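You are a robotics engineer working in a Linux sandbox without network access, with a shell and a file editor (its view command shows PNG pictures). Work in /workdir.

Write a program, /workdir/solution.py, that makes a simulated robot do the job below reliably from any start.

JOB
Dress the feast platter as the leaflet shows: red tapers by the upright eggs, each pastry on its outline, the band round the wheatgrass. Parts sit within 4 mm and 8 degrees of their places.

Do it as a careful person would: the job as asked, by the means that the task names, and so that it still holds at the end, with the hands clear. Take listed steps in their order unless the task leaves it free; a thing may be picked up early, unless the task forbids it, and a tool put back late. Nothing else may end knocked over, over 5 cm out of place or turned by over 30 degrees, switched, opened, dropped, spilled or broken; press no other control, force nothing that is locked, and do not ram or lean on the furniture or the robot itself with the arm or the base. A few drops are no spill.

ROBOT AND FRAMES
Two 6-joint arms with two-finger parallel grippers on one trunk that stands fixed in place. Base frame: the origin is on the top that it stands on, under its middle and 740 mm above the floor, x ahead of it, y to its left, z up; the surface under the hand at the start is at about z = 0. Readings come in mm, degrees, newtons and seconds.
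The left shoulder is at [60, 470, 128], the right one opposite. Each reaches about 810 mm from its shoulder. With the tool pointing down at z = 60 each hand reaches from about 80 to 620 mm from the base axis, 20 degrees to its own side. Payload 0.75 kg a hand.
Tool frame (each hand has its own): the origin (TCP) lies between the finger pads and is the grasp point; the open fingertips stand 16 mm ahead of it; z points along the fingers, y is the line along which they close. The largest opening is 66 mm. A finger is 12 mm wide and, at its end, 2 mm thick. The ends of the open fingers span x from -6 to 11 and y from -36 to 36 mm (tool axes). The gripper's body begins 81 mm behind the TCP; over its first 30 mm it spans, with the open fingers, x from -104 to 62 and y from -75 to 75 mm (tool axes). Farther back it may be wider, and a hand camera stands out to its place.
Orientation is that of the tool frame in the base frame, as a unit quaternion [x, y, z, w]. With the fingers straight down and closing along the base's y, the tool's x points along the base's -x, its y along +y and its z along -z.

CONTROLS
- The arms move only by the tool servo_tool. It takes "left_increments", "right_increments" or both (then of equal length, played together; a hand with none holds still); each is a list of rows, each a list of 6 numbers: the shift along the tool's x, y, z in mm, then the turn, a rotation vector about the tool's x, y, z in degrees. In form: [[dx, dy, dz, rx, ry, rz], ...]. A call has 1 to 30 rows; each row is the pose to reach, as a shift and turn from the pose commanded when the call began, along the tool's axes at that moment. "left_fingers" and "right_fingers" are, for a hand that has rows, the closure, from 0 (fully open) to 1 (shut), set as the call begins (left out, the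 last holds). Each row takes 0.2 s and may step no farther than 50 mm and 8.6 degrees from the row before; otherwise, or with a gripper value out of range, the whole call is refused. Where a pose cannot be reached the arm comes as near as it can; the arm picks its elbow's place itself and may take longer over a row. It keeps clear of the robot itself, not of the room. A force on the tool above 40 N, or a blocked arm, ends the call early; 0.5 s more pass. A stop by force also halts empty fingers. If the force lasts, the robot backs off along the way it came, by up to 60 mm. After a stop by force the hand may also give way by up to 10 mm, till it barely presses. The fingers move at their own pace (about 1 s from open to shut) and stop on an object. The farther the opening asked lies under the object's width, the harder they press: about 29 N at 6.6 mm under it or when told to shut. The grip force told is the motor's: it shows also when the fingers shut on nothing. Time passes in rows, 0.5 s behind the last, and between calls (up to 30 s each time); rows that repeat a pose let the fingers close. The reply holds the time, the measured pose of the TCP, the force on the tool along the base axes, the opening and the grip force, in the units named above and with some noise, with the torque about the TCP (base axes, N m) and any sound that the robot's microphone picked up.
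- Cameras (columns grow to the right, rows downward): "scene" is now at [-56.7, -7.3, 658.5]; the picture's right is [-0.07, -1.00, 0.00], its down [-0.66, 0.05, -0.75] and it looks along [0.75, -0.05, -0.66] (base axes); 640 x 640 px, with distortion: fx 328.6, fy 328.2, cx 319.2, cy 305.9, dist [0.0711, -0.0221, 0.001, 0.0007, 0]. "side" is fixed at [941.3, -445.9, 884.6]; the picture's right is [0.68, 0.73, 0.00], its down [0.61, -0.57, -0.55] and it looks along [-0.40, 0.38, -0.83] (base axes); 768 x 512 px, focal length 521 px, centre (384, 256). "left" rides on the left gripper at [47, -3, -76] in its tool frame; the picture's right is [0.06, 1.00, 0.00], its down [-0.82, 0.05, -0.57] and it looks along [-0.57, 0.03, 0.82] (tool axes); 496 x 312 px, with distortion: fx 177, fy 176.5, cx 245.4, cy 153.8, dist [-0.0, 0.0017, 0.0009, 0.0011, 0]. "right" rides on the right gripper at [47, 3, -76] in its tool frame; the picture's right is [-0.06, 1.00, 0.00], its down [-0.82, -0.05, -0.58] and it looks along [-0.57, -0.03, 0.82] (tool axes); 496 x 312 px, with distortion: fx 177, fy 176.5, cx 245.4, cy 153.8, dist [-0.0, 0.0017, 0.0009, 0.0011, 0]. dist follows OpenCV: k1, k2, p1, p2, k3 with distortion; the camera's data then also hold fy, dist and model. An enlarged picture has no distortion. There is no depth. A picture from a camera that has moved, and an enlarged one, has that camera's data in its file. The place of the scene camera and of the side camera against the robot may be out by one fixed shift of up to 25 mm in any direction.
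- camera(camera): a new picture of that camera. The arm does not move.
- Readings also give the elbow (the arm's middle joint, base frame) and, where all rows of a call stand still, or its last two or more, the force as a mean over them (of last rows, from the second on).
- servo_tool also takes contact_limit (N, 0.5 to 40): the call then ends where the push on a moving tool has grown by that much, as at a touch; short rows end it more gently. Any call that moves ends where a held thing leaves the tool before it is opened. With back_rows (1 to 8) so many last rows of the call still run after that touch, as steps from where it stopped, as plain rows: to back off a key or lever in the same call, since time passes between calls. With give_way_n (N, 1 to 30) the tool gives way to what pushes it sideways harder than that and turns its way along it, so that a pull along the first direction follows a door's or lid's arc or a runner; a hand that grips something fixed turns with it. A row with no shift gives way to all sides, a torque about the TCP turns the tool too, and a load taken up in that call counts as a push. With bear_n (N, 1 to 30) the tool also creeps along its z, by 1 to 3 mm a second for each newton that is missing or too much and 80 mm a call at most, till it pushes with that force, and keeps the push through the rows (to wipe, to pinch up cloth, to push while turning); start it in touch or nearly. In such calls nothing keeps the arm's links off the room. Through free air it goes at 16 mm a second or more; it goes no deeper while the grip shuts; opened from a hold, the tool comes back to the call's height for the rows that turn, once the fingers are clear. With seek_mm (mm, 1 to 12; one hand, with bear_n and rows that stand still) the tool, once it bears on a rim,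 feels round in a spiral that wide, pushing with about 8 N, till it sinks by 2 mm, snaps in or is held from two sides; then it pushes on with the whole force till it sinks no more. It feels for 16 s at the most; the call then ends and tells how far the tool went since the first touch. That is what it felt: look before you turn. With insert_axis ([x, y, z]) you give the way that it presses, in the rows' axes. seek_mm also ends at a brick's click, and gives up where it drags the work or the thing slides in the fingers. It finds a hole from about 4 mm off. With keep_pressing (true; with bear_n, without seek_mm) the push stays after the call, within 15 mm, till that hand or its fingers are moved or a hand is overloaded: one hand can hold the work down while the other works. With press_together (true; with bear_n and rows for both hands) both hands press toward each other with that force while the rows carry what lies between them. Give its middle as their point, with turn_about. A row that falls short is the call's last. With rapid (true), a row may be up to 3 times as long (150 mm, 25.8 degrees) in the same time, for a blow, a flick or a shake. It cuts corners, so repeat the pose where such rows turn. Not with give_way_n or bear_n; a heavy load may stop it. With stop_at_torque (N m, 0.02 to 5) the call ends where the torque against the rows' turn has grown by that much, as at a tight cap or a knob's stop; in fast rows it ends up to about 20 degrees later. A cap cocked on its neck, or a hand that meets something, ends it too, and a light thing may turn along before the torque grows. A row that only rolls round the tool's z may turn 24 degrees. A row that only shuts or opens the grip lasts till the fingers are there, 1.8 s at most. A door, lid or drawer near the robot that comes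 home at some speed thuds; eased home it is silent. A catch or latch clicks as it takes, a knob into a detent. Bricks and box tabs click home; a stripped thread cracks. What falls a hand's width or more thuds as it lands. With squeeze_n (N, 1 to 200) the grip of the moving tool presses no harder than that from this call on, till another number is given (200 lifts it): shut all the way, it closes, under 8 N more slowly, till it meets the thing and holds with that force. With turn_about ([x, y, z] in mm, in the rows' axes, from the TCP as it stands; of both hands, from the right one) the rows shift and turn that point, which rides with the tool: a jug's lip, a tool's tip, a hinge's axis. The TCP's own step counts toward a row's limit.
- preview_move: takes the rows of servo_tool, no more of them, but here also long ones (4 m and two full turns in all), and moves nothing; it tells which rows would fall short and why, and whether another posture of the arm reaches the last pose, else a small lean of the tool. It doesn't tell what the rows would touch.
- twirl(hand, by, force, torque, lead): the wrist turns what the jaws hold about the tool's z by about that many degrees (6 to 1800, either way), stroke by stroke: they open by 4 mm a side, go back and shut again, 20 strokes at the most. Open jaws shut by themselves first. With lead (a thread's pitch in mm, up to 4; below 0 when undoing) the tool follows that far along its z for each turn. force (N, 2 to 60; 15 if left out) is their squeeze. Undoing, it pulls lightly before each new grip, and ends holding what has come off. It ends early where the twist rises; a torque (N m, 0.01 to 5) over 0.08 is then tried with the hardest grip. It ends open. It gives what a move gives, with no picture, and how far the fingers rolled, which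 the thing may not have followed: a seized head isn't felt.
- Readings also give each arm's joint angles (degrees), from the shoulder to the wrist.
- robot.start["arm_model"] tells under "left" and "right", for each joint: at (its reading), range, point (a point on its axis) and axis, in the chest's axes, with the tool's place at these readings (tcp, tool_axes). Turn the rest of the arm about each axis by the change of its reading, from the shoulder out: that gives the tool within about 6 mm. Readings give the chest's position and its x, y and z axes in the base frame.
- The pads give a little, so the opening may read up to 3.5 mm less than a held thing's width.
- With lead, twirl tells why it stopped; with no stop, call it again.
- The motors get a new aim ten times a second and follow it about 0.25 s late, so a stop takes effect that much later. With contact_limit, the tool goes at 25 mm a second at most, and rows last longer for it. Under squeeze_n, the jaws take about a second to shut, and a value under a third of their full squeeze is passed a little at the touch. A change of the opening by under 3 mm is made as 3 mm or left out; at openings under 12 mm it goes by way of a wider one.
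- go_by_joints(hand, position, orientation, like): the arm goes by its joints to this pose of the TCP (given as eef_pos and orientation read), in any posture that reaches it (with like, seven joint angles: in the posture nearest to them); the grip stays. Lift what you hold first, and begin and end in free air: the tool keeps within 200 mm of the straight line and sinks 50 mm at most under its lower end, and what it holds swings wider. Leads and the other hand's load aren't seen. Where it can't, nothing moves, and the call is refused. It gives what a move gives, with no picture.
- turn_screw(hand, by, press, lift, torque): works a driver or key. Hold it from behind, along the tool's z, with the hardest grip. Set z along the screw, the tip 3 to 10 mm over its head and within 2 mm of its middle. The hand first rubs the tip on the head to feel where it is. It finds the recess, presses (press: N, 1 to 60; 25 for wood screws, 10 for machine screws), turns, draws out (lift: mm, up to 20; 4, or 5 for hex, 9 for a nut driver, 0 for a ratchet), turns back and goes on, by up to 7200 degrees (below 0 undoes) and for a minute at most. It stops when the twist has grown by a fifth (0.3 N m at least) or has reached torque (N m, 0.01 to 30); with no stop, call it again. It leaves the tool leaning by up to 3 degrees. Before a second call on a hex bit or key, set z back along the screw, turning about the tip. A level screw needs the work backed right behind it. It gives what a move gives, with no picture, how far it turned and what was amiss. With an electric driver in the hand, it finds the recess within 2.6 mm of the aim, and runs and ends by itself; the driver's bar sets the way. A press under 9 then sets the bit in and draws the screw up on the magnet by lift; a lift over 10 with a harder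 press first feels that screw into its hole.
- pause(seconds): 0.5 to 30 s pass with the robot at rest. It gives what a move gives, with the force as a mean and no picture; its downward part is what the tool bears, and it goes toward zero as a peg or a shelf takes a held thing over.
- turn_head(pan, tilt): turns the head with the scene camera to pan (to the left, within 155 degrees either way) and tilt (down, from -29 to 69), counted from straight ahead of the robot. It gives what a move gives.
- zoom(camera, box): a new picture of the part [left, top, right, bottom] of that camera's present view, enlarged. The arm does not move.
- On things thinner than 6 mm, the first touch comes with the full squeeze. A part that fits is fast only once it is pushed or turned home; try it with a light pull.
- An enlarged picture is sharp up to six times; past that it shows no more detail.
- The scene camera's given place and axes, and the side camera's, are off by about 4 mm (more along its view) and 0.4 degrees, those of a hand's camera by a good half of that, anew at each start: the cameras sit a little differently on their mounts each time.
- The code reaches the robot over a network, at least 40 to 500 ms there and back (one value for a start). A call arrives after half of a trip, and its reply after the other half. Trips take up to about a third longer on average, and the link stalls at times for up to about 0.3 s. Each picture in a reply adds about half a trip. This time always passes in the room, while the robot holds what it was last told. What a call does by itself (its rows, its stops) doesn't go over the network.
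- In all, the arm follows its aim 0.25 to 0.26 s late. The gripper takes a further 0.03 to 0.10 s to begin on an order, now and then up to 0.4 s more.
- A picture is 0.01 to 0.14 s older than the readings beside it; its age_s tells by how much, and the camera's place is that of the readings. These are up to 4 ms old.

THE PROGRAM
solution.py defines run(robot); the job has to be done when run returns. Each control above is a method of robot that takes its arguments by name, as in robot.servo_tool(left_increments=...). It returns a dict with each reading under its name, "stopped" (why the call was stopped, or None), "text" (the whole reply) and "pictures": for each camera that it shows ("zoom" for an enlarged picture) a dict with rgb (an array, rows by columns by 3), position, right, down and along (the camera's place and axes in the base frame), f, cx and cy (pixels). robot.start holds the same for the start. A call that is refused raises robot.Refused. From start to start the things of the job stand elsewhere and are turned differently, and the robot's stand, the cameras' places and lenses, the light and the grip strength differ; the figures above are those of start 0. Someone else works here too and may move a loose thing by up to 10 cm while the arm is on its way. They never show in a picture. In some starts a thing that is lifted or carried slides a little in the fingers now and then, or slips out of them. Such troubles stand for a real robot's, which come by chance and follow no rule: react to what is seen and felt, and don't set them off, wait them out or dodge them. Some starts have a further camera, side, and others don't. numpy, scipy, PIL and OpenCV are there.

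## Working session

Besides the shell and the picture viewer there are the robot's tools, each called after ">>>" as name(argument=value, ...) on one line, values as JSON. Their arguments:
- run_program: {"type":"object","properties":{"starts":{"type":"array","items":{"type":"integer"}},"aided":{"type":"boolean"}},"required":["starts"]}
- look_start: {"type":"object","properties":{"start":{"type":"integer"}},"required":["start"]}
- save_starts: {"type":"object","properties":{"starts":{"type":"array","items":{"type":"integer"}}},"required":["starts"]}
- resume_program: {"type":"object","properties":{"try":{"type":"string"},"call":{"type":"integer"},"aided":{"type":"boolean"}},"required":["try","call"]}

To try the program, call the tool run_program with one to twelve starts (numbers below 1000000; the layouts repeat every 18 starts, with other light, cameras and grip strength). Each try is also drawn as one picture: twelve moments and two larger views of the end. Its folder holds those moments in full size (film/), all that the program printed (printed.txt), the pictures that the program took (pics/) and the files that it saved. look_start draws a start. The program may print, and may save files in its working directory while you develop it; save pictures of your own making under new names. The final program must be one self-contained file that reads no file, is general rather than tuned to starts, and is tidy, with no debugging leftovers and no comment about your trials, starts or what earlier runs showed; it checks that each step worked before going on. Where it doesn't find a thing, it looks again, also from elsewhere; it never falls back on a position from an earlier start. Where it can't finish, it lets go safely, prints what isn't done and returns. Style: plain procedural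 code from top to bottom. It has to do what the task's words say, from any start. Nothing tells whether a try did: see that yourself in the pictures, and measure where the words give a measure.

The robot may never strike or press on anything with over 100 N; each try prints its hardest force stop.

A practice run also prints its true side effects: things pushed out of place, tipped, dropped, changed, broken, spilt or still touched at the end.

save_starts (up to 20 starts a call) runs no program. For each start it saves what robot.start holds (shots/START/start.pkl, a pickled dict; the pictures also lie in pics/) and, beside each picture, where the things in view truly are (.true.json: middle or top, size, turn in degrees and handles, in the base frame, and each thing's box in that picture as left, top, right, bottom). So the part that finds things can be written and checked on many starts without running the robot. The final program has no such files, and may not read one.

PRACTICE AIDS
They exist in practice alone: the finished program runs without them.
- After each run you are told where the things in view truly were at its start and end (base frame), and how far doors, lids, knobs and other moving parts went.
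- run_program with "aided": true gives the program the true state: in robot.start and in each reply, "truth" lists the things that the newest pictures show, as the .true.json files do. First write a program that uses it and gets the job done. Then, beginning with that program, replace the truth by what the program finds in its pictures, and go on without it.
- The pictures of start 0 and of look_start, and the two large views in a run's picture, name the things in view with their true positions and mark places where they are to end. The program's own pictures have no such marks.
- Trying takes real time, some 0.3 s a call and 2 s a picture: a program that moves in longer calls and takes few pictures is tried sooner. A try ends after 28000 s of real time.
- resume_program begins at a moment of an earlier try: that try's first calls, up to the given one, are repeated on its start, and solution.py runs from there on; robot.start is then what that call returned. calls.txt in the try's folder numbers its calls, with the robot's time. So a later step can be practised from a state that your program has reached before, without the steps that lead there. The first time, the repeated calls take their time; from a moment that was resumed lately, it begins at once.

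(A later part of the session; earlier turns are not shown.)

```bash
cd /workdir && cat src/p1_base.py src/p2_see.py
```

```text
"""Dress the feast platter: wheatgrass, band, tapers, eggs, pakhlava, shekerbura.

Neither arm reaches the far side of the platter, so both hands turn it by its rim
between placements and turn it back at the end. Units are mm and degrees.
"""
import itertools

import cv2
import numpy as np
from numpy.lib.stride_tricks import sliding_window_view
from scipy.spatial import ConvexHull
from scipy.spatial.transform import Rotation

inv, norm = np.linalg.inv, np.linalg.norm
HANDS = ("left", "right")
OTHER = {"left": "right", "right": "left"}
ARM = {}
LENS = {}
WORLD = {}


class Trouble(Exception):
    """A step did not work."""


# ---------------------------------------------------------------- geometry

def frame(position=(0, 0, 0), rotation=np.eye(3)):
    position, rotation = np.asarray(position, float), np.asarray(rotation, float)
    pose = np.zeros(np.broadcast_shapes(position.shape[:-1], rotation.shape[:-2]) + (4, 4))
    pose[..., :3, :3], pose[..., :3, 3], pose[..., 3, 3] = rotation, position, 1
    return pose


def turn(axis, angle):
    angle = np.radians(angle)
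    k = "xyz".index(axis)
    i, j = (k + 1) % 3, (k + 2) % 3
    pose = np.zeros(np.shape(angle) + (4, 4))
    pose[..., k, k] = pose[..., 3, 3] = 1
    pose[..., i, i] = pose[..., j, j] = np.cos(angle)
    pose[..., j, i], pose[..., i, j] = np.sin(angle), -np.sin(angle)
    return pose


def shift(x=0.0, y=0.0, z=0.0):
    return frame(np.stack(np.broadcast_arrays(x, y, z), -1))


def to_row(pose):
    return np.r_[pose[:3, 3], Rotation.from_matrix(pose[:3, :3]).as_rotvec(degrees=True)]


def from_row(row):
    return frame(row[:3], Rotation.from_rotvec(row[3:], degrees=True).as_matrix())


def apply(pose, points):
    return np.asarray(points, float) @ pose[:3, :3].T + pose[:3, 3]


def unit(vectors):
    return vectors / np.maximum(norm(vectors, axis=-1, keepdims=True), 1e-9)


def wrap(angle, period=360):
    return (angle + period / 2) % period - period / 2


def heading(vector):
    return np.degrees(np.arctan2(vector[..., 1], vector[..., 0]))


def angle_between(a, b):
    return np.degrees(np.arccos(np.clip(np.sum(unit(np.asarray(a)) * unit(np.asarray(b)), -1), -1, 1)))


def circle(radius, height, count):
    angles = np.arange(count) * 2 * np.pi / count
    return np.c_[radius * np.cos(angles), radius * np.sin(angles), np.full(count, float(height))]


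def jacobian(function, count, step=1e-3):
    value = function(np.zeros(count))
    return value, np.array([(function(step * e) - value) / step for e in np.eye(count)]).T


def pointing_down(position, yaw=0.0, lean=0.0, azimuth=0.0):
    """Tool pose whose fingers point down, tipped by lean towards the azimuth."""
    return (frame(position) @ turn("z", azimuth) @ turn("y", -np.asarray(lean))
            @ turn("z", np.subtract(yaw, azimuth)) @ turn("y", 180))


# ---------------------------------------------------------------- the arms' kinematics

SIDE = {"left": -1.0, "right": 1.0}
SHOULDER = {"left": np.array([60.0, 470, 128]), "right": np.array([60.0, -470, 128])}
UPPER_ARM, FOREARM, HAND_LENGTH = np.hypot(60, 300), 300.0, 199.7
ELBOW_SET = np.degrees(np.arctan2(60, 300))
JOINT_LOW = np.array([-120, -60, 26, -125, 12, -168])
JOINT_HIGH = np.array([120, 67, 150, 125, 122, 168])


def links(hand, q):
    """Frames of the six joints and of the tool, as the robot reckons them."""
    side, q = SIDE[hand], np.asarray(q)
    steps = (frame(SHOULDER[hand]) @ turn("z", side * q[..., 0]), turn("y", q[..., 1]),
             shift(60, 0, 300) @ turn("y", q[..., 2]), turn("z", side * q[..., 3]),
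             shift(z=FOREARM) @ turn("y", q[..., 4]), turn("z", side * q[..., 5]), shift(z=HAND_LENGTH))
    return list(itertools.accumulate(steps, np.matmul))


def link_angles(hand, pose):
    """The inverse of links; out of reach the elbow comes out straight."""
    side = SIDE[hand]
    wrist = pose[..., :3, 3] - HAND_LENGTH * pose[..., :3, 2] - SHOULDER[hand]
    azimuth, span = heading(wrist), np.minimum(norm(wrist, axis=-1), UPPER_ARM + FOREARM - 1e-6)
    bend = np.degrees(np.arccos((span ** 2 - UPPER_ARM ** 2 - FOREARM ** 2) / (2 * UPPER_ARM * FOREARM)))
    inner = np.degrees(np.arccos((span ** 2 + UPPER_ARM ** 2 - FOREARM ** 2) / (2 * UPPER_ARM * span)))
    upper = angle_between(wrist, [0, 0, 1]) - inner
    rest = turn("y", -upper - bend) @ turn("z", -azimuth) @ pose
    return np.stack([side * azimuth, upper - ELBOW_SET, bend + ELBOW_SET, side * heading(rest[..., :, 2]),
                     np.degrees(np.arccos(np.clip(rest[..., 2, 2], -1, 1))),
                     side * np.degrees(np.arctan2(rest[..., 2, 1], -rest[..., 2, 0]))], -1)


def tool_at(hand, q):
    """Where the tool truly is at these joint readings."""
    return ARM[hand]["base"] @ links(hand, q + ARM[hand]["offsets"])[-1]


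def joints_for(hand, pose):
    return link_angles(hand, inv(ARM[hand]["base"]) @ pose) - ARM[hand]["offsets"]


def joint_margin(hand, q):
    """How many degrees the posture is inside the range that is worked in."""
    straight = q[..., 2] + ARM[hand]["offsets"][2] - JOINT_LOW[2] + 3
    return np.minimum(np.minimum(q - JOINT_LOW, JOINT_HIGH - q).min(-1), straight)


def allowed(q):
    """The nearest posture that keeps off the joints' stops."""
    return np.clip(q, JOINT_LOW - [20, 20, 12, 20, 7, 4], JOINT_HIGH + [20, 2, 20, 20, 2.5, 4])


def tool(hand):
    return tool_at(hand, ARM[hand]["q"])


# ---------------------------------------------------------------- moving soft joints

FRICTION = np.array([0.15, 0.78, 0.43, 0.2, 0.17, 0.14])
SAG = np.array([0, 1.15, 0.3, 0.55, 0.22, 0])


def reading_pose(reply, hand):
    return frame(reply[hand + "_eef_pos"], Rotation.from_quat(reply[hand + "_orientation"]).as_matrix())


def note(reply):
    for hand in HANDS:
        ARM[hand].update(q=link_angles(hand, reading_pose(reply, hand)), gap=reply[hand + "_finger_gap"],
                         angles=np.delete(reply[hand + "_joint angles"], 2))
    return reply


def lag_terms(hand, q, way):
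    """Per joint: a constant, its share of the weight and its direction of travel."""
    parts = links(hand, q)
    weights = {1: ((20, 0, 206), 0.8), 2: ((0, 0, 170), 0.8), 5: ((-15, 0, 55), 0.85)}
    load = np.zeros(6)
    for joint, axis in ((1, parts[1][:3, 1]), (2, parts[2][:3, 1]), (3, SIDE[hand] * parts[3][:3, 2]),
                        (4, parts[4][:3, 1])):
        for link, (centre, mass) in weights.items():
            if link >= joint:
                lever = apply(parts[link], centre) - parts[joint][:3, 3]
                load[joint] += np.cross(lever, [0, 0, -mass]) @ axis
    return np.c_[np.ones(6), load / [1, 850, 400, 50, 50, 1], way]


def learn_lag(hand, aim, way):
    """Update the model of how far each joint comes to rest from its command."""
    arm = ARM[hand]
    terms = lag_terms(hand, arm["q"], way)
    for j in np.nonzero(way)[0]:
        surprise = aim[j] - arm["q"][j] - terms[j] @ arm["lag"][j]
        spread = arm["lag_spread"][j] + np.diag([0.015, 0.005, 0.005]) ** 2
        gain = spread @ terms[j] / (terms[j] @ spread @ terms[j] + (0.1 + 0.3 * FRICTION[j]) ** 2)
        arm["lag"][j] += gain * np.clip(surprise, -1, 1)
        arm["lag_spread"][j] = spread - np.outer(gain, terms[j] @ spread)


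def anchor(robot, hand):
    """Tell the arm a pose outright, so that later increments count from a known command."""
    arm = ARM[hand]
    arm["sent"] = links(hand, arm["q"] + np.sum(lag_terms(hand, arm["q"], np.zeros(6)) * arm["lag"], 1))[-1]
    note(robot.go_by_joints(hand=hand, position=arm["sent"][:3, 3].tolist(),
                            orientation=Rotation.from_matrix(arm["sent"][:3, :3]).as_quat().tolist(),
                            like=np.insert(arm["angles"], 2, 0).tolist()))


def commands(hand, path):
    """Poses to command so that the joints follow the path in spite of sag and friction."""
    arm = ARM[hand]
    rest, way, poses = arm["q"].copy(), np.zeros(6), []
    for q in path:
        moving = np.abs(q - rest) > 0.04
        way, rest = np.where(moving, np.sign(q - rest), way), np.where(moving, q, rest)
        aim = q + np.sum(lag_terms(hand, q, way) * arm["lag"], 1)
        poses.append(links(hand, allowed(aim))[-1])
    travelled = np.abs(path[-1] - [arm["q"], *path][max(0, len(path) - 4)]) > 0.5
    return poses, aim, way * travelled


def play(robot, poses, **options):
    """Command a list of poses for each hand, together; returns why it stopped, if it did."""
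    rows = {hand: [ARM[hand]["sent"]] for hand in poses}
    for k in range(max(map(len, poses.values())) + 1):
        steps = {hand: to_row(inv(rows[hand][-1]) @ poses[hand][min(k, len(poses[hand]) - 1)]) for hand in poses}
        pieces = 1 + int(max(max(norm(step[:3]) / 48, norm(step[3:]) / 8.4) for step in steps.values()))
        for hand in poses:
            rows[hand] += [rows[hand][-1] @ from_row(steps[hand] * (n + 1) / pieces) for n in range(pieces)]
    for first in range(1, len(rows[hand]), 30):
        batch = {hand: rows[hand][first:first + 30] for hand in poses}
        reply = note(robot.servo_tool(**options, **{
            hand + "_increments": [to_row(inv(ARM[hand]["sent"]) @ pose).tolist() for pose in batch[hand]]
            for hand in poses}))
        for hand in poses:
            ARM[hand]["sent"] = reading_pose(reply, hand) if reply["stopped"] else batch[hand][-1]
        if reply["stopped"]:
            return reply["stopped"]
        for hand in poses:
            if np.abs(link_angles(hand, ARM[hand]["sent"]) - ARM[hand]["q"])[:3].max() > 7:
                anchor(robot, hand)
                return "the arm fell short"
    return None


def drive(robot, paths, free=True, **options):
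    """Follow a list of joint postures with each hand; returns why it stopped, if it did."""
    plans = {hand: commands(hand, path) for hand, path in paths.items()}
    stopped = play(robot, {hand: plans[hand][0] for hand in paths}, **options)
    if free and not stopped:
        for hand in paths:
            learn_lag(hand, *plans[hand][1:])
    return stopped


def line(hand, start, end, pace, spin=5.0):
    """Joint postures along a straight move, at most pace mm and spin degrees a row."""
    step = to_row(inv(start) @ end)
    count = 1 + int(max(norm(step[:3]) / pace, norm(step[3:]) / spin))
    return [allowed(joints_for(hand, start @ from_row(step * (k + 1) / count))) for k in range(count)]


def settle(robot, hand, pose, point=(0, 0, 0), sideways=0.8, upright=1.3, tries=5):
    """Trim the tool till a point on it is where the pose puts it; returns the error that is left.

    Small errors are taken up by elbow and wrist, which stick less than the shoulder.
    """
    arm = ARM[hand]
    for attempt in range(tries + 1):
        def misfit(change):
            now = tool_at(hand, arm["q"] + change)
            return np.r_[apply(now, point) - apply(pose, point), to_row(inv(pose) @ now)[3:] * [0.3, 0.3, 1]]
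        error, slope = jacobian(misfit, 6)
        blocked = attempt > 2 and norm(error[:3]) > 9
        if attempt == tries or blocked or (norm(error[:2]) < sideways and abs(error[2]) < upright and norm(error[3:]) < 1):
            return error[:3]
        used = np.arange(6) >= (0 if norm(error[:3]) > 5 or norm(error[3:5]) > 0.6 else 2)
        change = np.zeros(6)
        change[used] = -np.linalg.lstsq(slope[:, used], error, rcond=None)[0]
        way = np.sign(change) * (np.abs(change) > 0.05)
        middle = np.sum(lag_terms(hand, arm["q"], np.zeros(6)) * arm["lag"], 1)
        pull = link_angles(hand, arm["sent"]) - arm["q"] - middle
        friction = np.maximum(arm["lag"][:, 2], FRICTION)
        pull = np.where(way == 0, 0.5 * pull, way * np.clip(way * pull, 0.5 * friction, 1.6 * friction))
        stopped = play(robot, {hand: [links(hand, allowed(arm["q"] + middle + pull + 0.8 * change))[-1]]})
        if stopped:
            raise Trouble(f"the {hand} hand was stopped: {stopped}")


def closure(gap):
    return float(np.clip(1 - gap / 66, 0, 1))


def fingers(robot, gaps, squeeze=None, rows=5):
    """Set the opening of one or both hands while the arms stand still."""
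    options = {} if squeeze is None else {"squeeze_n": squeeze}
    for hand, gap in gaps.items():
        options.update({hand + "_increments": [[0.0] * 6] * rows, hand + "_fingers": closure(gap)})
    return note(robot.servo_tool(**options))["stopped"]


# ---------------------------------------------------------------- pictures

def given_pose(picture):
    axes = np.array([picture["right"], picture["down"], picture["along"]], float).T
    return frame(picture["position"], Rotation.from_matrix(axes).as_matrix())


def camera_pose(camera):
    return WORLD["scene"] if camera == "scene" else tool(camera) @ ARM[camera]["mount"]


def project(view, points):
    local = apply(inv(view["pose"]), points)
    return local[..., :2] / np.maximum(local[..., 2:], 1) * view["f"] + view["centre"]


def rays(view, pixels):
    local = (np.asarray(pixels, float) - view["centre"]) / view["f"]
    return unit(np.concatenate([local, np.ones(local.shape[:-1] + (1,))], -1) @ view["pose"][:3, :3].T)


def at_height(view, pixels, height):
    """The points at that height which the pixels show."""
    ray, eye = rays(view, pixels), view["pose"][:3, 3]
    return eye + ray * (height - eye[2]) / np.minimum(ray[..., 2:], -1e-3)


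def sample(image, pixels):
    """Interpolated values at the pixels, not-a-number outside the picture."""
    flat = pixels.reshape(-1, 2).astype(np.float32) - 0.5
    grid = np.pad(flat, ((0, 1000 - len(flat) % 1000), (0, 0))).reshape(-1, 1000, 2)
    values = cv2.remap(image, grid[..., 0], grid[..., 1], cv2.INTER_LINEAR, borderValue=(np.nan,) * 4)
    return values.reshape((-1,) + image.shape[2:])[:len(flat)].reshape(pixels.shape[:-1] + image.shape[2:])


def look(robot, camera, points=None):
    """An enlarged picture that takes in the given points, or the whole view."""
    lens = LENS[camera]
    size = np.array(lens["rgb"].shape[1::-1], float)
    middle, part = size / 2, 1.0
    if points is not None:
        local = apply(inv(camera_pose(camera)), points)
        flat = np.clip(local[:, :2] / np.maximum(local[:, 2:], 10), -1.6, 1.6)
        k1, k2 = np.asarray(lens.get("dist", (0, 0)))[:2]
        square = np.sum(flat ** 2, 1, keepdims=True)
        pixels = np.clip(flat * (1 + k1 * square + k2 * square ** 2) * lens["f"] + [lens["cx"], lens["cy"]], 0, size)
        part = np.clip(np.max(np.ptp(pixels, axis=0) / size), 1 / 6, 1)
        middle = np.clip((pixels.min(0) + pixels.max(0)) / 2, part * size / 2, size - part * size / 2)
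    box = np.r_[middle - part * size / 2, middle + part * size / 2].round().astype(int).tolist()
    return as_view(camera, robot.zoom(camera=camera, box=box)["pictures"]["zoom"])


def as_view(camera, picture):
    view = dict(camera=camera, image=picture["rgb"].astype(np.float32) * LENS[camera]["gain"], f=picture["f"],
                centre=np.array([picture["cx"], picture["cy"]]), pose=WORLD["scene"], arms=arm_bodies(camera))
    if camera != "scene":
        view["q"] = link_angles(camera, given_pose(picture) @ inv(ARM[camera]["given_mount"]))
        view["tool"] = tool_at(camera, view["q"])
        view["pose"] = view["tool"] @ ARM[camera]["mount"]
    return view


def around(centre, radius, low=0.0, high=0.0):
    """Points that span an upright cylinder, to aim a picture at."""
    return np.vstack([circle(radius, low, 12), circle(radius, high, 12)]) + [centre[0], centre[1], 0]


def top_view(view, centre, half, height, scale):
    """The picture laid flat at a height: columns run along x, rows along y."""
    ticks = np.arange(-half, half + scale / 2, scale)
    x, y = np.meshgrid(centre[0] + ticks, centre[1] + ticks)
    return sample(view["image"], project(view, np.stack([x, y, np.full(x.shape, height)], -1)))


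def edge_points(corners, spacing):
    """Points along a closed anticlockwise outline, and its outward normals there."""
    points, normals = [], []
    for a, b in zip(corners, np.roll(corners, -1, 0)):
        count = max(1, int(norm(b - a) / spacing))
        points += [a + (b - a) * (k + 0.5) / count for k in range(count)]
        normals += [unit(np.r_[b[1] - a[1], a[0] - b[0], np.zeros(len(a) - 2)])] * count
    return np.array(points), np.array(normals)


def peak_offset(score, offsets):
    """Where each row of scores peaks, between the samples, and how high."""
    k = np.argmax(score[:, 1:-1], 1) + 1
    before, top, after = (score[np.arange(len(k)), k + n] for n in (-1, 0, 1))
    nudge = np.clip(0.5 * (before - after) / np.minimum(before - 2 * top + after, -1e-6), -1, 1)
    return offsets[k] + nudge * (offsets[1] - offsets[0]), top, k


# ---------------------------------------------------------------- the platter

FLOOR = 5.0
DIAMOND_MARK = np.array([[86.2, 0, 0], [122, -21.8, 0], [157.8, 0, 0], [122, 21.8, 0]])
MOON_MARK = np.array([[105.6 + 39 * np.cos(a), 37.3 * np.sin(a), 0] for a in np.radians(np.arange(-90, 91, 7.5))])
MARKS = ([apply(turn("z", a), DIAMOND_MARK) for a in range(30, 360, 60)]
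         + [apply(turn("z", a), MOON_MARK) for a in range(0, 360, 120)])
MARK_POINTS, MARK_NORMALS = (np.vstack(part) for part in zip(*[edge_points(mark, 2.5) for mark in MARKS]))


def warmth(colours):
    """Nought on white and grey, high on copper."""
    return (colours[..., 0] - colours[..., 2]) / (colours[..., 0] + colours[..., 2] + 10)


def mark_edges(view, platter, reach):
    """Find the white outlines' edges near where they are expected."""
    points, normals = apply(platter, MARK_POINTS), MARK_NORMALS @ platter[:3, :3].T
    pixels = project(view, points)
    along = unit(project(view, points + np.cross([0, 0, 0.5], normals)) - pixels)
    across = along[:, ::-1] * [1, -1]
    across *= np.sign(np.sum(across * (project(view, points + 0.5 * normals) - pixels), 1))[:, None]
    offsets = np.arange(-reach - 3, reach + 3.01, 0.5)
    colours = np.nan_to_num(sample(view["image"], pixels[:, None] + across[:, None] * offsets[:, None]))
    warm, lit = warmth(colours), colours[..., 0] > 45
    step = warm[:, 12:] - warm[:, :-12]
    fitting = (warm[:, :-12] < 0.2) & (step > 0.09) & lit[:, :-12] & lit[:, 12:]
    drop = colours[:, 5:-7, 2] - colours[:, 7:-5, 2]
    found, strength, k = peak_offset(drop * cv2.dilate(np.uint8(fitting), np.ones((1, 3))), offsets[6:-6])
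    good = (strength > 12) & fitting[np.arange(len(k)), k]
    glare = colours[np.arange(len(k)), k + 12, 2] / (colours[np.arange(len(k)), k, 2] + 1)
    return good, pixels + across * found[:, None], across, np.clip(glare, 0, 1.2)


def fit_marks(view, platter, spread, reaches):
    """Adjust the platter's pose to one picture; returns it, its information and the edges that agree."""
    start, bias = platter, np.zeros(3)
    prior = np.diag(1 / np.r_[spread, 0.3, 0.3, 1.0] ** 2)
    for reach in reaches:
        good, found, across, glare = mark_edges(view, platter, reach)
        if good.sum() < 12:
            return start, prior[:6, :6], 0
        for _ in range(3):
            def misfit(change):
                wider, blur, shine = bias + change[6:]
                pixels = project(view, apply(platter @ from_row(change[:6]), MARK_POINTS + wider * MARK_NORMALS))
                return (np.sum((pixels - found) * across, 1) + blur + shine * glare)[good]
            error, slope = jacobian(misfit, 9)
            weight = 1 / (0.3 * (1 + (4 * error / reach) ** 2)) ** 2
            information = slope.T @ (slope * weight[:, None]) + prior
            gone = np.r_[to_row(inv(start) @ platter), bias]
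            change = -np.linalg.solve(information, slope.T @ (weight * error) + prior @ gone)
            platter, bias = platter @ from_row(change[:6]), bias + change[6:]
    return platter, inv(inv(information)[:6, :6]), int(np.sum(np.abs(error) < 0.8))


def search_platter(view, centre, half, yaws):
    """The platter's rough pose, by matching its pattern over a wide area."""
    image = np.nan_to_num(top_view(view, centre, half + 180, FLOOR, 3))
    lit, warm = np.float32(image[..., 0] > 45), np.clip(warmth(image), 0.03, 0.55)
    weight = cv2.GaussianBlur(lit, (0, 0), 9) + 1e-3
    flat = lit * (cv2.GaussianBlur(warm * lit, (0, 0), 9) / weight - warm)
    flat /= np.sqrt(cv2.GaussianBlur(flat ** 2, (0, 0), 9) / weight) + 0.05
    best = (-np.inf, None)
    for yaw in yaws:
        pattern = np.zeros((121, 121), np.float32)
        cv2.circle(pattern, (60, 60), 59, 0.4, -1)
        cv2.circle(pattern, (60, 60), 55, -0.4, -1)
        for mark in MARKS:
            cv2.fillPoly(pattern, [np.int32((apply(turn("z", yaw), mark)[:, :2] / 3 + 60) * 16)], 1.0, shift=4)
        _, score, _, at = cv2.minMaxLoc(cv2.matchTemplate(flat, pattern, cv2.TM_CCORR))
        if score > best[0]:
            best = (score, shift(*(np.asarray(centre[:2]) - half + 3 * np.array(at)), FLOOR) @ turn("z", yaw))
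    return best[1]


def balance(camera, view, platter):
    """Set the camera's colour gains so that the outlines come out an even white."""
    colours = sample(view["image"], project(view, apply(platter, MARK_POINTS - 5 * MARK_NORMALS)))
    colours = colours[(warmth(colours) < 0.25) & (colours[:, 0] > 60)]
    LENS[camera]["gain"] = LENS[camera]["gain"] * np.float32(200 / np.median(colours, 0))


def level_world(robot):
    """Find the platter and correct the scene camera's pose so that the platter lies level on the table."""
    centre = np.array([510.0, 0])
    for half in (180, 300):
        view = look(robot, "scene", around(centre, half + 150))
        platter = search_platter(view, centre, half, range(-60, 60, 3))
        view = look(robot, "scene", around(platter[:3, 3], 185))
        platter, _, count = fit_marks(view, platter, [10, 10, 20, 1, 1, 3], (16, 10, 6, 3))
        if count > 150:
            break
    else:
        raise Trouble("the platter was not found")
    balance("scene", view, platter)
    view = look(robot, "scene", around(platter[:3, 3], 170))
    platter = fit_marks(view, platter, [10, 10, 20, 1, 1, 3], (4, 2, 2))[0]
    level = shift(*platter[:2, 3], FLOOR) @ turn("z", heading(platter[:3, 0]))
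    WORLD.update(scene=level @ inv(platter) @ WORLD["scene"], platter=level)
```

```bash
cd /workdir && cat src/p3a_models.py src/p3b_fit.py
```

```text
# ---------------------------------------------------------------- what the things look like

def saturation(colours):
    return (colours[..., 0] - colours[..., 2]) / (colours[..., 0] + 12)


def hue(colours):
    """Nought on red and grey, one on yellow."""
    return (colours[..., 1] - colours[..., 2]) / np.maximum(colours[..., 0] - colours[..., 2], 0.14 * colours[..., 0] + 8)


def ramp(values, low, high):
    return np.clip((values - low) / (high - low), 0, 1)


def redness(colours):
    return ramp((colours[..., 0] - 2.6 * colours[..., 1] + 1.6 * colours[..., 2]) / (colours[..., 0] + 20), 0.05, 0.4)


def not_red(colours):
    return 1 - redness(colours)


def yellowness(colours):
    return ramp(saturation(colours), 0.45, 0.7) * ramp(hue(colours), 0.55, 0.68) * ramp(hue(colours), 1.15, 0.95)


def greenness(colours):
    """High on grass, half as high on the soil under it."""
    green = (colours[..., 1] - np.maximum(colours[..., 0], colours[..., 2])) / (colours[..., 1] + 8)
    return 0.6 * ramp(green, -0.05, 0.15) + 0.6 * ramp(colours[..., 2], 110, 35)


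def whiteness(colours):
    return 1.5 * ramp(np.abs(saturation(colours)), 0.45, 0.08) * ramp(colours[..., 0], 40, 80)


def bakedness(colours):
    return ramp(saturation(colours), 0.42, 0.66) * ramp(hue(colours), 0.1, 0.22) * ramp(hue(colours), 0.72, 0.62)


def glaze(colours):
    return ramp(colours[..., 0] - colours[..., 2], 50, 140) * ramp(hue(colours), 0.66, 0.56) * ramp(hue(colours), 0.2, 0.3)


def paleness(colours):
    return ramp(saturation(colours), 0.68, 0.42) * ramp(colours[..., 0], 40, 80)


def creaminess(colours):
    return 8 * np.clip(hue(colours), 0.45, 0.8) * (colours[..., 0] > colours[..., 1])


def darkness(colours):
    return -2.5 * np.log(np.maximum(colours[..., 2], 0) + 10)


def copper(colours):
    return ramp(saturation(colours), 0.42, 0.62)


def lathe(profile, count=32):
    return np.vstack([circle(radius, height, count) for radius, height in profile])


def box(xs, ys, zs):
    return np.array(list(itertools.product(xs, ys, zs)), float)


def balls(centres, radius):
    return np.c_[centres, np.full(len(centres), float(radius))]


def part(points, tint, count=None, depth=2.5, normals=None):
    """A convex body, or with normals a flat mark, whose tint is stronger inside its outline than outside."""
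    return dict(points=points, tint=tint, count=count or len(points), depth=depth, normals=normals)


def model(parts, cover, solid=None, **facts):
    """Parts are what is seen of a thing, cover is the balls that others keep clear of, solid what hides others."""
    solid = [parts[0]["points"]] if solid is None else solid
    body = np.vstack(solid)
    ways = np.vstack([unit(lathe([(1, -1), (1, 0), (1, 1)], 12)), [[0, 0, -1], [0, 0, 1]]])
    return dict(parts=parts, balls=np.vstack(cover), body=body, middle=(body.min(0) + body.max(0)) / 2,
                radius=norm(np.ptp(body, axis=0)) / 2, hulls=[np.c_[ways, -(ways @ p.T).max(1)] for p in solid], **facts)


def herringbone():
    points, normals = [], []
    for row, slope, count in ((-6, 1, 8), (0, -1, 8), (6, 1, 6)):
        along, across = unit(np.array([[5, 4 * slope, 0], [-4 * slope, 5, 0]]))
        for y, run, side in itertools.product(np.arange(count) * 4 - 2 * count + 2, (-1.7, 1.7), (-1, 1)):
            points.append([row, y, 20.7] + run * along + 0.7 * side * across)
            normals.append(side * across)
    return part(np.array(points), darkness, depth=0.65, normals=np.array(normals))


def taper_model(tint):
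    stick = lathe([(5.8, 0), (5.8, 80.2), (3.1, 87.5)], 16)
    return model([part(stick, tint, 48), part(stick[16:], tint, 24)],
                 [balls(box([0], [0], range(4, 90, 6)), 6.7)], count=3, hand="right", width=12)


LATITUDES = np.radians(np.linspace(-90, 90, 21))
EGG = lathe(zip(20.3 * np.cos(LATITUDES) * (1 - 0.06 * np.sin(LATITUDES)),
                np.maximum(26.3 + 27.6 * np.sin(LATITUDES), 0)), 24)
POT, GRASS = lathe([(23.5, 0), (28.5, 33), (28.5, 35.5)]), lathe([(23.2, 36), (22.5, 89)], 24)
DIAMOND = edge_points(np.array([[33.0, 0, 0], [0, 20, 0], [-33, 0, 0], [0, -20, 0]]), 4.5)[0]
PRISM = np.vstack([[[33, 0, z], [0, 20, z], [-33, 0, z], [0, -20, z]] for z in (0.0, 20.5)])
HALF_DISC = np.array([[35.7 * np.cos(a) - 15, 34.7 * np.sin(a), 0] for a in LATITUDES])
DOME = np.vstack([HALF_DISC * scale + [x, 0, z] for scale, x, z in ((1, 0, 11.5), (0.82, -0.8, 17), (0.58, -1, 20.5))])
CRUST = edge_points(HALF_DISC[::2] * 0.92, 4.5)[0]
SHEET = np.array([[x, y, z] for x, z in ((0, 0), (-144, 263), (-149, 261)) for y in (-210, 210)], float)
STAND = edge_points(np.array([[0.0, -210, 2], [0, 210, 2], [-190, 210, 2], [-190, -210, 2]]), 8)
BOARD_TOP, BOARD_HALF = 10.0, np.array([144.0, 119.0])
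PLATE = lathe([(161, -FLOOR), (167.7, 12)], 72)
KINDS = {
    "pot": model([part(GRASS, greenness, 48), part(POT[32:], whiteness, 48), part(POT, whiteness, 32)],
                 [balls(lathe([(19.5, 6), (21, 14), (22.5, 22), (23, 30)], 20), 6),
                  balls(lathe([(12, z) for z in (44, 55, 66, 77, 88)], 8), 12.5)], [POT, GRASS],
                 count=1, hand="right", width=57),
    "band": model([part(lathe([(28.25, 0), (28.25, 17)]), redness, 64, 1.7),
                   *[part(circle(24.8, z, 32), not_red, 24, 1.7) for z in (0, 17)]],
                  [balls(lathe([(24.8, 4), (24.8, 14)], 30), 4)], count=1, hand="right", width=56.5),
    "red taper": taper_model(redness),
    "yellow taper": taper_model(yellowness),
    "egg": model([part(EGG, redness, 64)], [[[0, 0, 19, 19.5], [0, 0, 25, 21.2], [0, 0, 32, 19.3], [0, 0, 38, 16]]],
                 count=3, hand="right", width=42),
    "pakhlava": model([part(PRISM, bakedness, 48), part(PRISM[4:], glaze, 32),
                       part(lathe([(5.2, 21.5), (5.7, 24), (2, 27.5)], 12), paleness, 24)],
                      [balls(np.vstack([DIAMOND * 0.88 + [0, 0, z] for z in (5, 12, 18)]), 2.8), [[0, 0, 16, 12]]],
                      count=6, hand="left", width=34.2),
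    "shekerbura": model([herringbone(), part(DOME, creaminess, 48)],
                        [balls(np.vstack([CRUST + [0, 0, 5], CRUST + [0, 0, 12], CRUST * 0.7 + [0, 0, 18]]), 3.4),
                         balls(box([1], [-12, 0, 12], [10]), 11)], [np.vstack([HALF_DISC, DOME])],
                        count=3, hand="left", width=36),
    "cup": model([], [balls(lathe([(21.5, 6), (21.5, 16.5)], 22), 4)], [lathe([(25, 0), (25, 20)], 12)]),
    "holder": model([], [balls(circle(8, 7.5, 8), 5)], [lathe([(12, 0), (12, 12)], 12)]),
    "ring": model([], [balls(lathe([(20.5, 8), (20.5, 17.5)], 24), 3)], [lathe([(23.5, 0), (23.5, 20)], 12)]),
    "socket": model([], [balls(lathe([(6.5, 7), (6.5, 13)], 8), 3.5)], [lathe([(9.5, 0), (9.5, 16)], 12)]),
    "collar": model([], [balls(circle(26.5, 4, 24), 3.5)], [lathe([(28.5, 0), (28.5, 6.5)], 12)]),
    "platter": model([part(PLATE, copper, 120), part(MARK_POINTS[::2], whiteness, None, 2.5, MARK_NORMALS[::2])],
                     [balls(circle(165, 9.5, 190), 3)], [PLATE * [1, 1, 0]]),
    "board": model([part(box(BOARD_HALF[0] * np.array([-1, 1]), [-BOARD_HALF[1], BOARD_HALF[1]], [BOARD_TOP]),
                         creaminess, 160, 3)], [np.zeros((0, 4))]),
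    "leaflet": model([part(STAND[0][STAND[0][:, 0] < -15], whiteness, None, 3, STAND[1][STAND[0][:, 0] < -15])],
                     [balls(box([-146 * t], range(-195, 200, 26), [263 * t]), 20) for t in np.linspace(0.03, 0.96, 12)],
                     [SHEET]),
    "tea things": model([], [balls(box([-150, -110, -70], range(215, 400, 40), [35]), 45),
                             balls(box([-150], range(250, 400, 30), [80]), 40),
                             balls(box(range(20, 230, 35), range(215, 400, 35), [5]), 32)],
                        [box([-190, -30], [160, 400], [0, 10])]),
}
LOOSE = ("pot", "red taper", "yellow taper", "band", "egg", "pakhlava", "shekerbura")
PASTRIES = ("pakhlava", "shekerbura")


# ---------------------------------------------------------------- fitting outlines

STEP = np.array([0.2, 0.3, 0.3, 0.2, 0, -0.2, -0.3, -0.3, -0.2])


def outline(view, pose, piece, count):
    """Points round a part's outline in the picture, with their pixels and outward normals."""
    points = apply(pose, piece["points"])
    pixels = project(view, points)
    if piece["normals"] is not None:
        ahead = np.cross(pose[:3, 2], piece["normals"] @ pose[:3, :3].T)
        return points, pixels, unit((project(view, points + 0.2 * ahead) - pixels)[:, ::-1] * [-1, 1])
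    order = cv2.convexHull(pixels.astype(np.float32), returnPoints=False)[:, 0]
    order = np.r_[order, order[0]]
    sides = np.diff(pixels[order], axis=0)
    run = np.r_[0, np.cumsum(norm(sides, axis=1) + 1e-6)]
    along = (np.arange(count) + 0.5) / count * run[-1]
    k = np.searchsorted(run, along) - 1
    share = ((along - run[k]) / (run[k + 1] - run[k]))[:, None]
    rim = points[order[k]] * (1 - share) + points[order[k + 1]] * share
    return rim, project(view, rim), unit(sides[k, ::-1] * [1, -1])


def middle_of(kind, pose):
    return apply(pose, KINDS[kind]["middle"])


def look_alike(kind, other):
    """Whether the other thing makes this one's outline hard to tell, even from behind it."""
    theirs, mine = KINDS[other]["parts"], KINDS[kind]["parts"]
    return kind in LOOSE and (theirs[0]["tint"] is mine[0]["tint"] if theirs else other in ("socket", "ring"))


def blockers(view, kind, pose, others):
    """Faces of the bodies that may hide a thing's outline from the camera."""
    eye, found = view["pose"][:3, 3], list(view["arms"])
    ray = middle_of(kind, pose) - eye
    for other in others:
        its_pose, towards = other["pose"], middle_of(other["kind"], other["pose"]) - eye
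        scale = min(1, 0.6 * norm(ray) / norm(towards)) if look_alike(kind, other["kind"]) else 1
        nearest = ray * np.clip(scale * towards @ ray / (ray @ ray), 0, 1)
        if norm(scale * towards - nearest) < KINDS[kind]["radius"] + KINDS[other["kind"]]["radius"]:
            its_pose = frame(eye, scale * np.eye(3)) @ frame(-eye) @ its_pose
            found += [planes @ inv(its_pose) for planes in KINDS[other["kind"]]["hulls"]]
    return found


def behind(eye, points, bodies):
    """Which points lie behind one of the convex bodies, seen from the eye."""
    covered = np.zeros(len(points), bool)
    for planes in bodies:
        start, end = planes[:, :3] @ eye + planes[:, 3], points @ planes[:, :3].T + planes[:, 3]
        crossing = start / np.where(np.abs(start - end) < 1e-9, 1e-9, start - end)
        enter = np.where(start > 0, np.where(end > 0, 1.0, crossing), 0).max(1)
        covered |= enter < np.where((start <= 0) & (end > 0), crossing, 1).min(1)
    return covered


def hidden(view, points, bodies):
    pixels = project(view, points)
    outside = np.any((pixels < 3) | (pixels > np.array(view["image"].shape[1::-1]) - 3), 1)
    return outside | behind(view["pose"][:3, 3], points, bodies)


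def find_edges(view, pose, piece, reach, bodies):
    """Look across a part's outline, within reach mm, for the place where its tint falls off."""
    rim, pixels, normals = outline(view, pose, piece, piece["count"])
    scale, reach = view["f"] / norm(rim.mean(0) - view["pose"][:3, 3]), min(reach, 2 * piece["depth"] ** 1.6)
    width = max(0.9 / scale, 0.4 + 0.12 * reach)
    offsets = np.arange(-reach - 1.7 * width, reach + 1.8 * width, width / 3) * scale
    lines = pixels[:, None] + normals[:, None] * offsets[:, None]
    colours = sum(sample(view["image"], lines + k * normals[:, None, ::-1] * [1, -1]) for k in (-1.2, 0, 1.2)) / 3
    values = piece["tint"](np.nan_to_num(colours)) + 0 * colours[..., 0]
    steps, contrast = (np.nan_to_num(sliding_window_view(row, 9, 1) @ STEP) for row in (values, colours))
    steps *= ramp(norm(contrast, axis=-1), 4, 14)
    nearness = 1 / (1 + 0.5 * (offsets[4:-4] / (reach * scale)) ** 2)
    found, strength, _ = peak_offset(steps * nearness, offsets[4:-4])
    clear = ~hidden(view, rim, bodies)
    return dict(points=apply(inv(pose), rim), pixels=pixels + normals * found[:, None], normals=normals, clear=clear,
                strength=clear * ramp(strength, 0.1, 0.45), scale=np.full(len(rim), scale))


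def all_edges(view, pose, parts, reach, bodies):
    edges = [find_edges(view, pose, piece, reach, bodies) for piece in parts]
    return dict({key: np.concatenate([edge[key] for edge in edges]) for key in edges[0]},
                view={key: view[key] for key in ("camera", "pose", "f", "centre")})


def edge_errors(edges, pose):
    """How far, in mm, the outline at this pose lies from the edges found."""
    return np.sum((project(edges["view"], apply(pose, edges["points"])) - edges["pixels"]) * edges["normals"],
                  1) / edges["scale"]


def agreement(edges, pose):
    """The share of the visible outline that the picture bears out."""
    return np.sum(edges["strength"] * ramp(np.abs(edge_errors(edges, pose)), 1.2, 0.15)) / max(edges["clear"].sum(), 1)


def height_over_ground(kind, pose):
    points = apply(pose, KINDS[kind]["body"])
    return np.min(points[:, 2] - ground(points))


def belief(kind, guess, doubt, axes=np.eye(3), resting=False):
    """What is expected of a pose before looking: a function that gives its surprise."""
    def surprise(pose):
        tilt = (pose[:3, :3] @ guess[:3, :3].T)[[2, 0, 1, 1, 2, 0], [1, 2, 0, 2, 0, 1]]
        change = np.r_[(middle_of(kind, pose) - middle_of(kind, guess)) @ axes, 28.65 * (tilt[:3] - tilt[3:]) @ axes]
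        return np.r_[change / doubt, [height_over_ground(kind, pose) / 0.4] if resting else []]
    return surprise


def adjust(kind, pose, sightings, surprise, reach, slack=(0.01,)):
    """The pose that best meets the edges of one or more pictures.

    Each picture may be shifted by its slack, and may show the thing a little stouter or thinner.
    """
    drift, centre = np.zeros((len(sightings), 4)), frame(KINDS[kind]["middle"])
    spread = np.c_[slack, slack, slack, np.full(len(slack), 0.4)]
    weight = np.concatenate([edges["strength"] / (0.3 + 1.2 / edges["scale"]) ** 2 for edges in sightings])
    for _ in range(2 * len(sightings)):
        def misfit(change):
            trial, drifts = pose @ centre @ from_row(change[:6]) @ inv(centre), drift + change[6:].reshape(-1, 4)
            errors = [edge_errors(edges, frame(off[:3]) @ trial) + off[3] for edges, off in zip(sightings, drifts)]
            return np.concatenate(errors + [surprise(trial), (drifts / spread).ravel()])
        error, slope = jacobian(misfit, 6 + drift.size)
        trust = np.r_[weight / (1 + (2.5 * error[:len(weight)] / reach) ** 2) ** 2, np.ones(len(error) - len(weight))]
        change = -np.linalg.solve(slope.T @ (slope * trust[:, None]), slope.T @ (trust * error))
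        pose, drift = pose @ centre @ from_row(change[:6]) @ inv(centre), drift + change[6:].reshape(-1, 4)
    return pose


def straightened(view, points, grain, border):
    """The picture round the points at grain mm a pixel; the scene camera's as if it looked straight down."""
    pose = frame(view["pose"][:3, 3]) @ turn("x", 180) if view["camera"] == "scene" else view["pose"]
    small = dict(pose=pose, f=np.median(apply(inv(pose), points)[:, 2]) / grain, centre=np.zeros(2))
    pixels = np.clip(project(small, points), -2 * small["f"], 2 * small["f"])
    small["centre"] = border - pixels.min(0)
    grid = np.stack(np.meshgrid(*[np.arange(int(size) + 2 * border) + 0.5 for size in np.ptp(pixels, axis=0)]), -1)
    blur = 0.4 * grain * view["f"] / norm(points.mean(0) - pose[:3, 3])
    return dict(small, image=sample(cv2.GaussianBlur(view["image"], (0, 0), blur),
                                    project(view, pose[:3, 3] + 100 * rays(small, grid))))


def candidates(view, parts, poses, span, grain, taken=()):
    """Shift each rough pose about by span mm to where the picture resembles the thing; best first."""
    spots, half = np.array([apply(pose, parts[0]["points"].mean(0)) for pose in poses]), int(span / grain)
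    small = straightened(view, np.vstack([apply(pose, piece["points"]) for pose in poses for piece in parts]),
                         grain, half + 12)
    image = small["image"]
    free = np.ones(image.shape[:2], np.float32)
    for other in taken:
        for piece in KINDS[other["kind"]]["parts"]:
            if piece["normals"] is None and piece["tint"] is not not_red:
                cv2.fillConvexPoly(free, np.int32(outline(small, other["pose"], piece, 32)[1]), np.nan)
    windows = [sliding_window_view(np.pad(piece["tint"](np.nan_to_num(image)) * free + 0 * image[..., 0], half,
                                          constant_values=np.nan), (2 * half + 1,) * 2) for piece in parts]
    found = []
    for pose, spot in zip(poses, spots):
        score, count = 0, 0
        for piece, window in zip(parts, windows):
            _, pixels, normals = outline(small, pose, piece, piece["count"] // 2)
            inner, outer = (np.clip(np.int32(pixels + way * piece["depth"] / grain * normals), 0,
                                    np.array(image.shape[1::-1]) - 1).T for way in (-1, 1))
            steps = np.clip(window[inner[1], inner[0]] - window[outer[1], outer[0]], -0.5, 0.5)
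            score, count = score + np.nansum(steps, 0), count + len(pixels)
        for row, column in np.argwhere((score == cv2.dilate(score, np.ones((9, 9)))) & (score > 0.06 * count)):
            there = at_height(small, project(small, spot) + [column - half, row - half], spot[2])
            found.append((score[row, column] / count, frame(there - spot) @ pose))
    return [pose for _, pose in sorted(found, key=lambda item: -item[0])]


def sight(view, kind, guesses, span, expect, others, parts=None):
    """Fit a thing to one picture from the best of some guesses; expect gives the belief that goes with a guess."""
    parts = parts or KINDS[kind]["parts"]
    bodies = blockers(view, kind, guesses[0], others)
    rough = span and candidates(view, parts, guesses, span, min(piece["depth"] for piece in parts) / 1.6)
    best = dict(kind=kind, agreement=0.0, view=view)
    for pose in (rough or guesses[:1])[:3]:
        surprise = expect(pose)
        for reach in (4, 2.5, 1.5, 1.2):
            edges = all_edges(view, pose, parts, reach, bodies)
            pose = adjust(kind, pose, [edges], surprise, reach)
        if agreement(edges, pose) >= best["agreement"]:
            best.update(pose=pose, agreement=agreement(edges, pose), edges=edges, visible=edges["clear"].mean())
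        if best["agreement"] > 0.8:
            break
    return best
```

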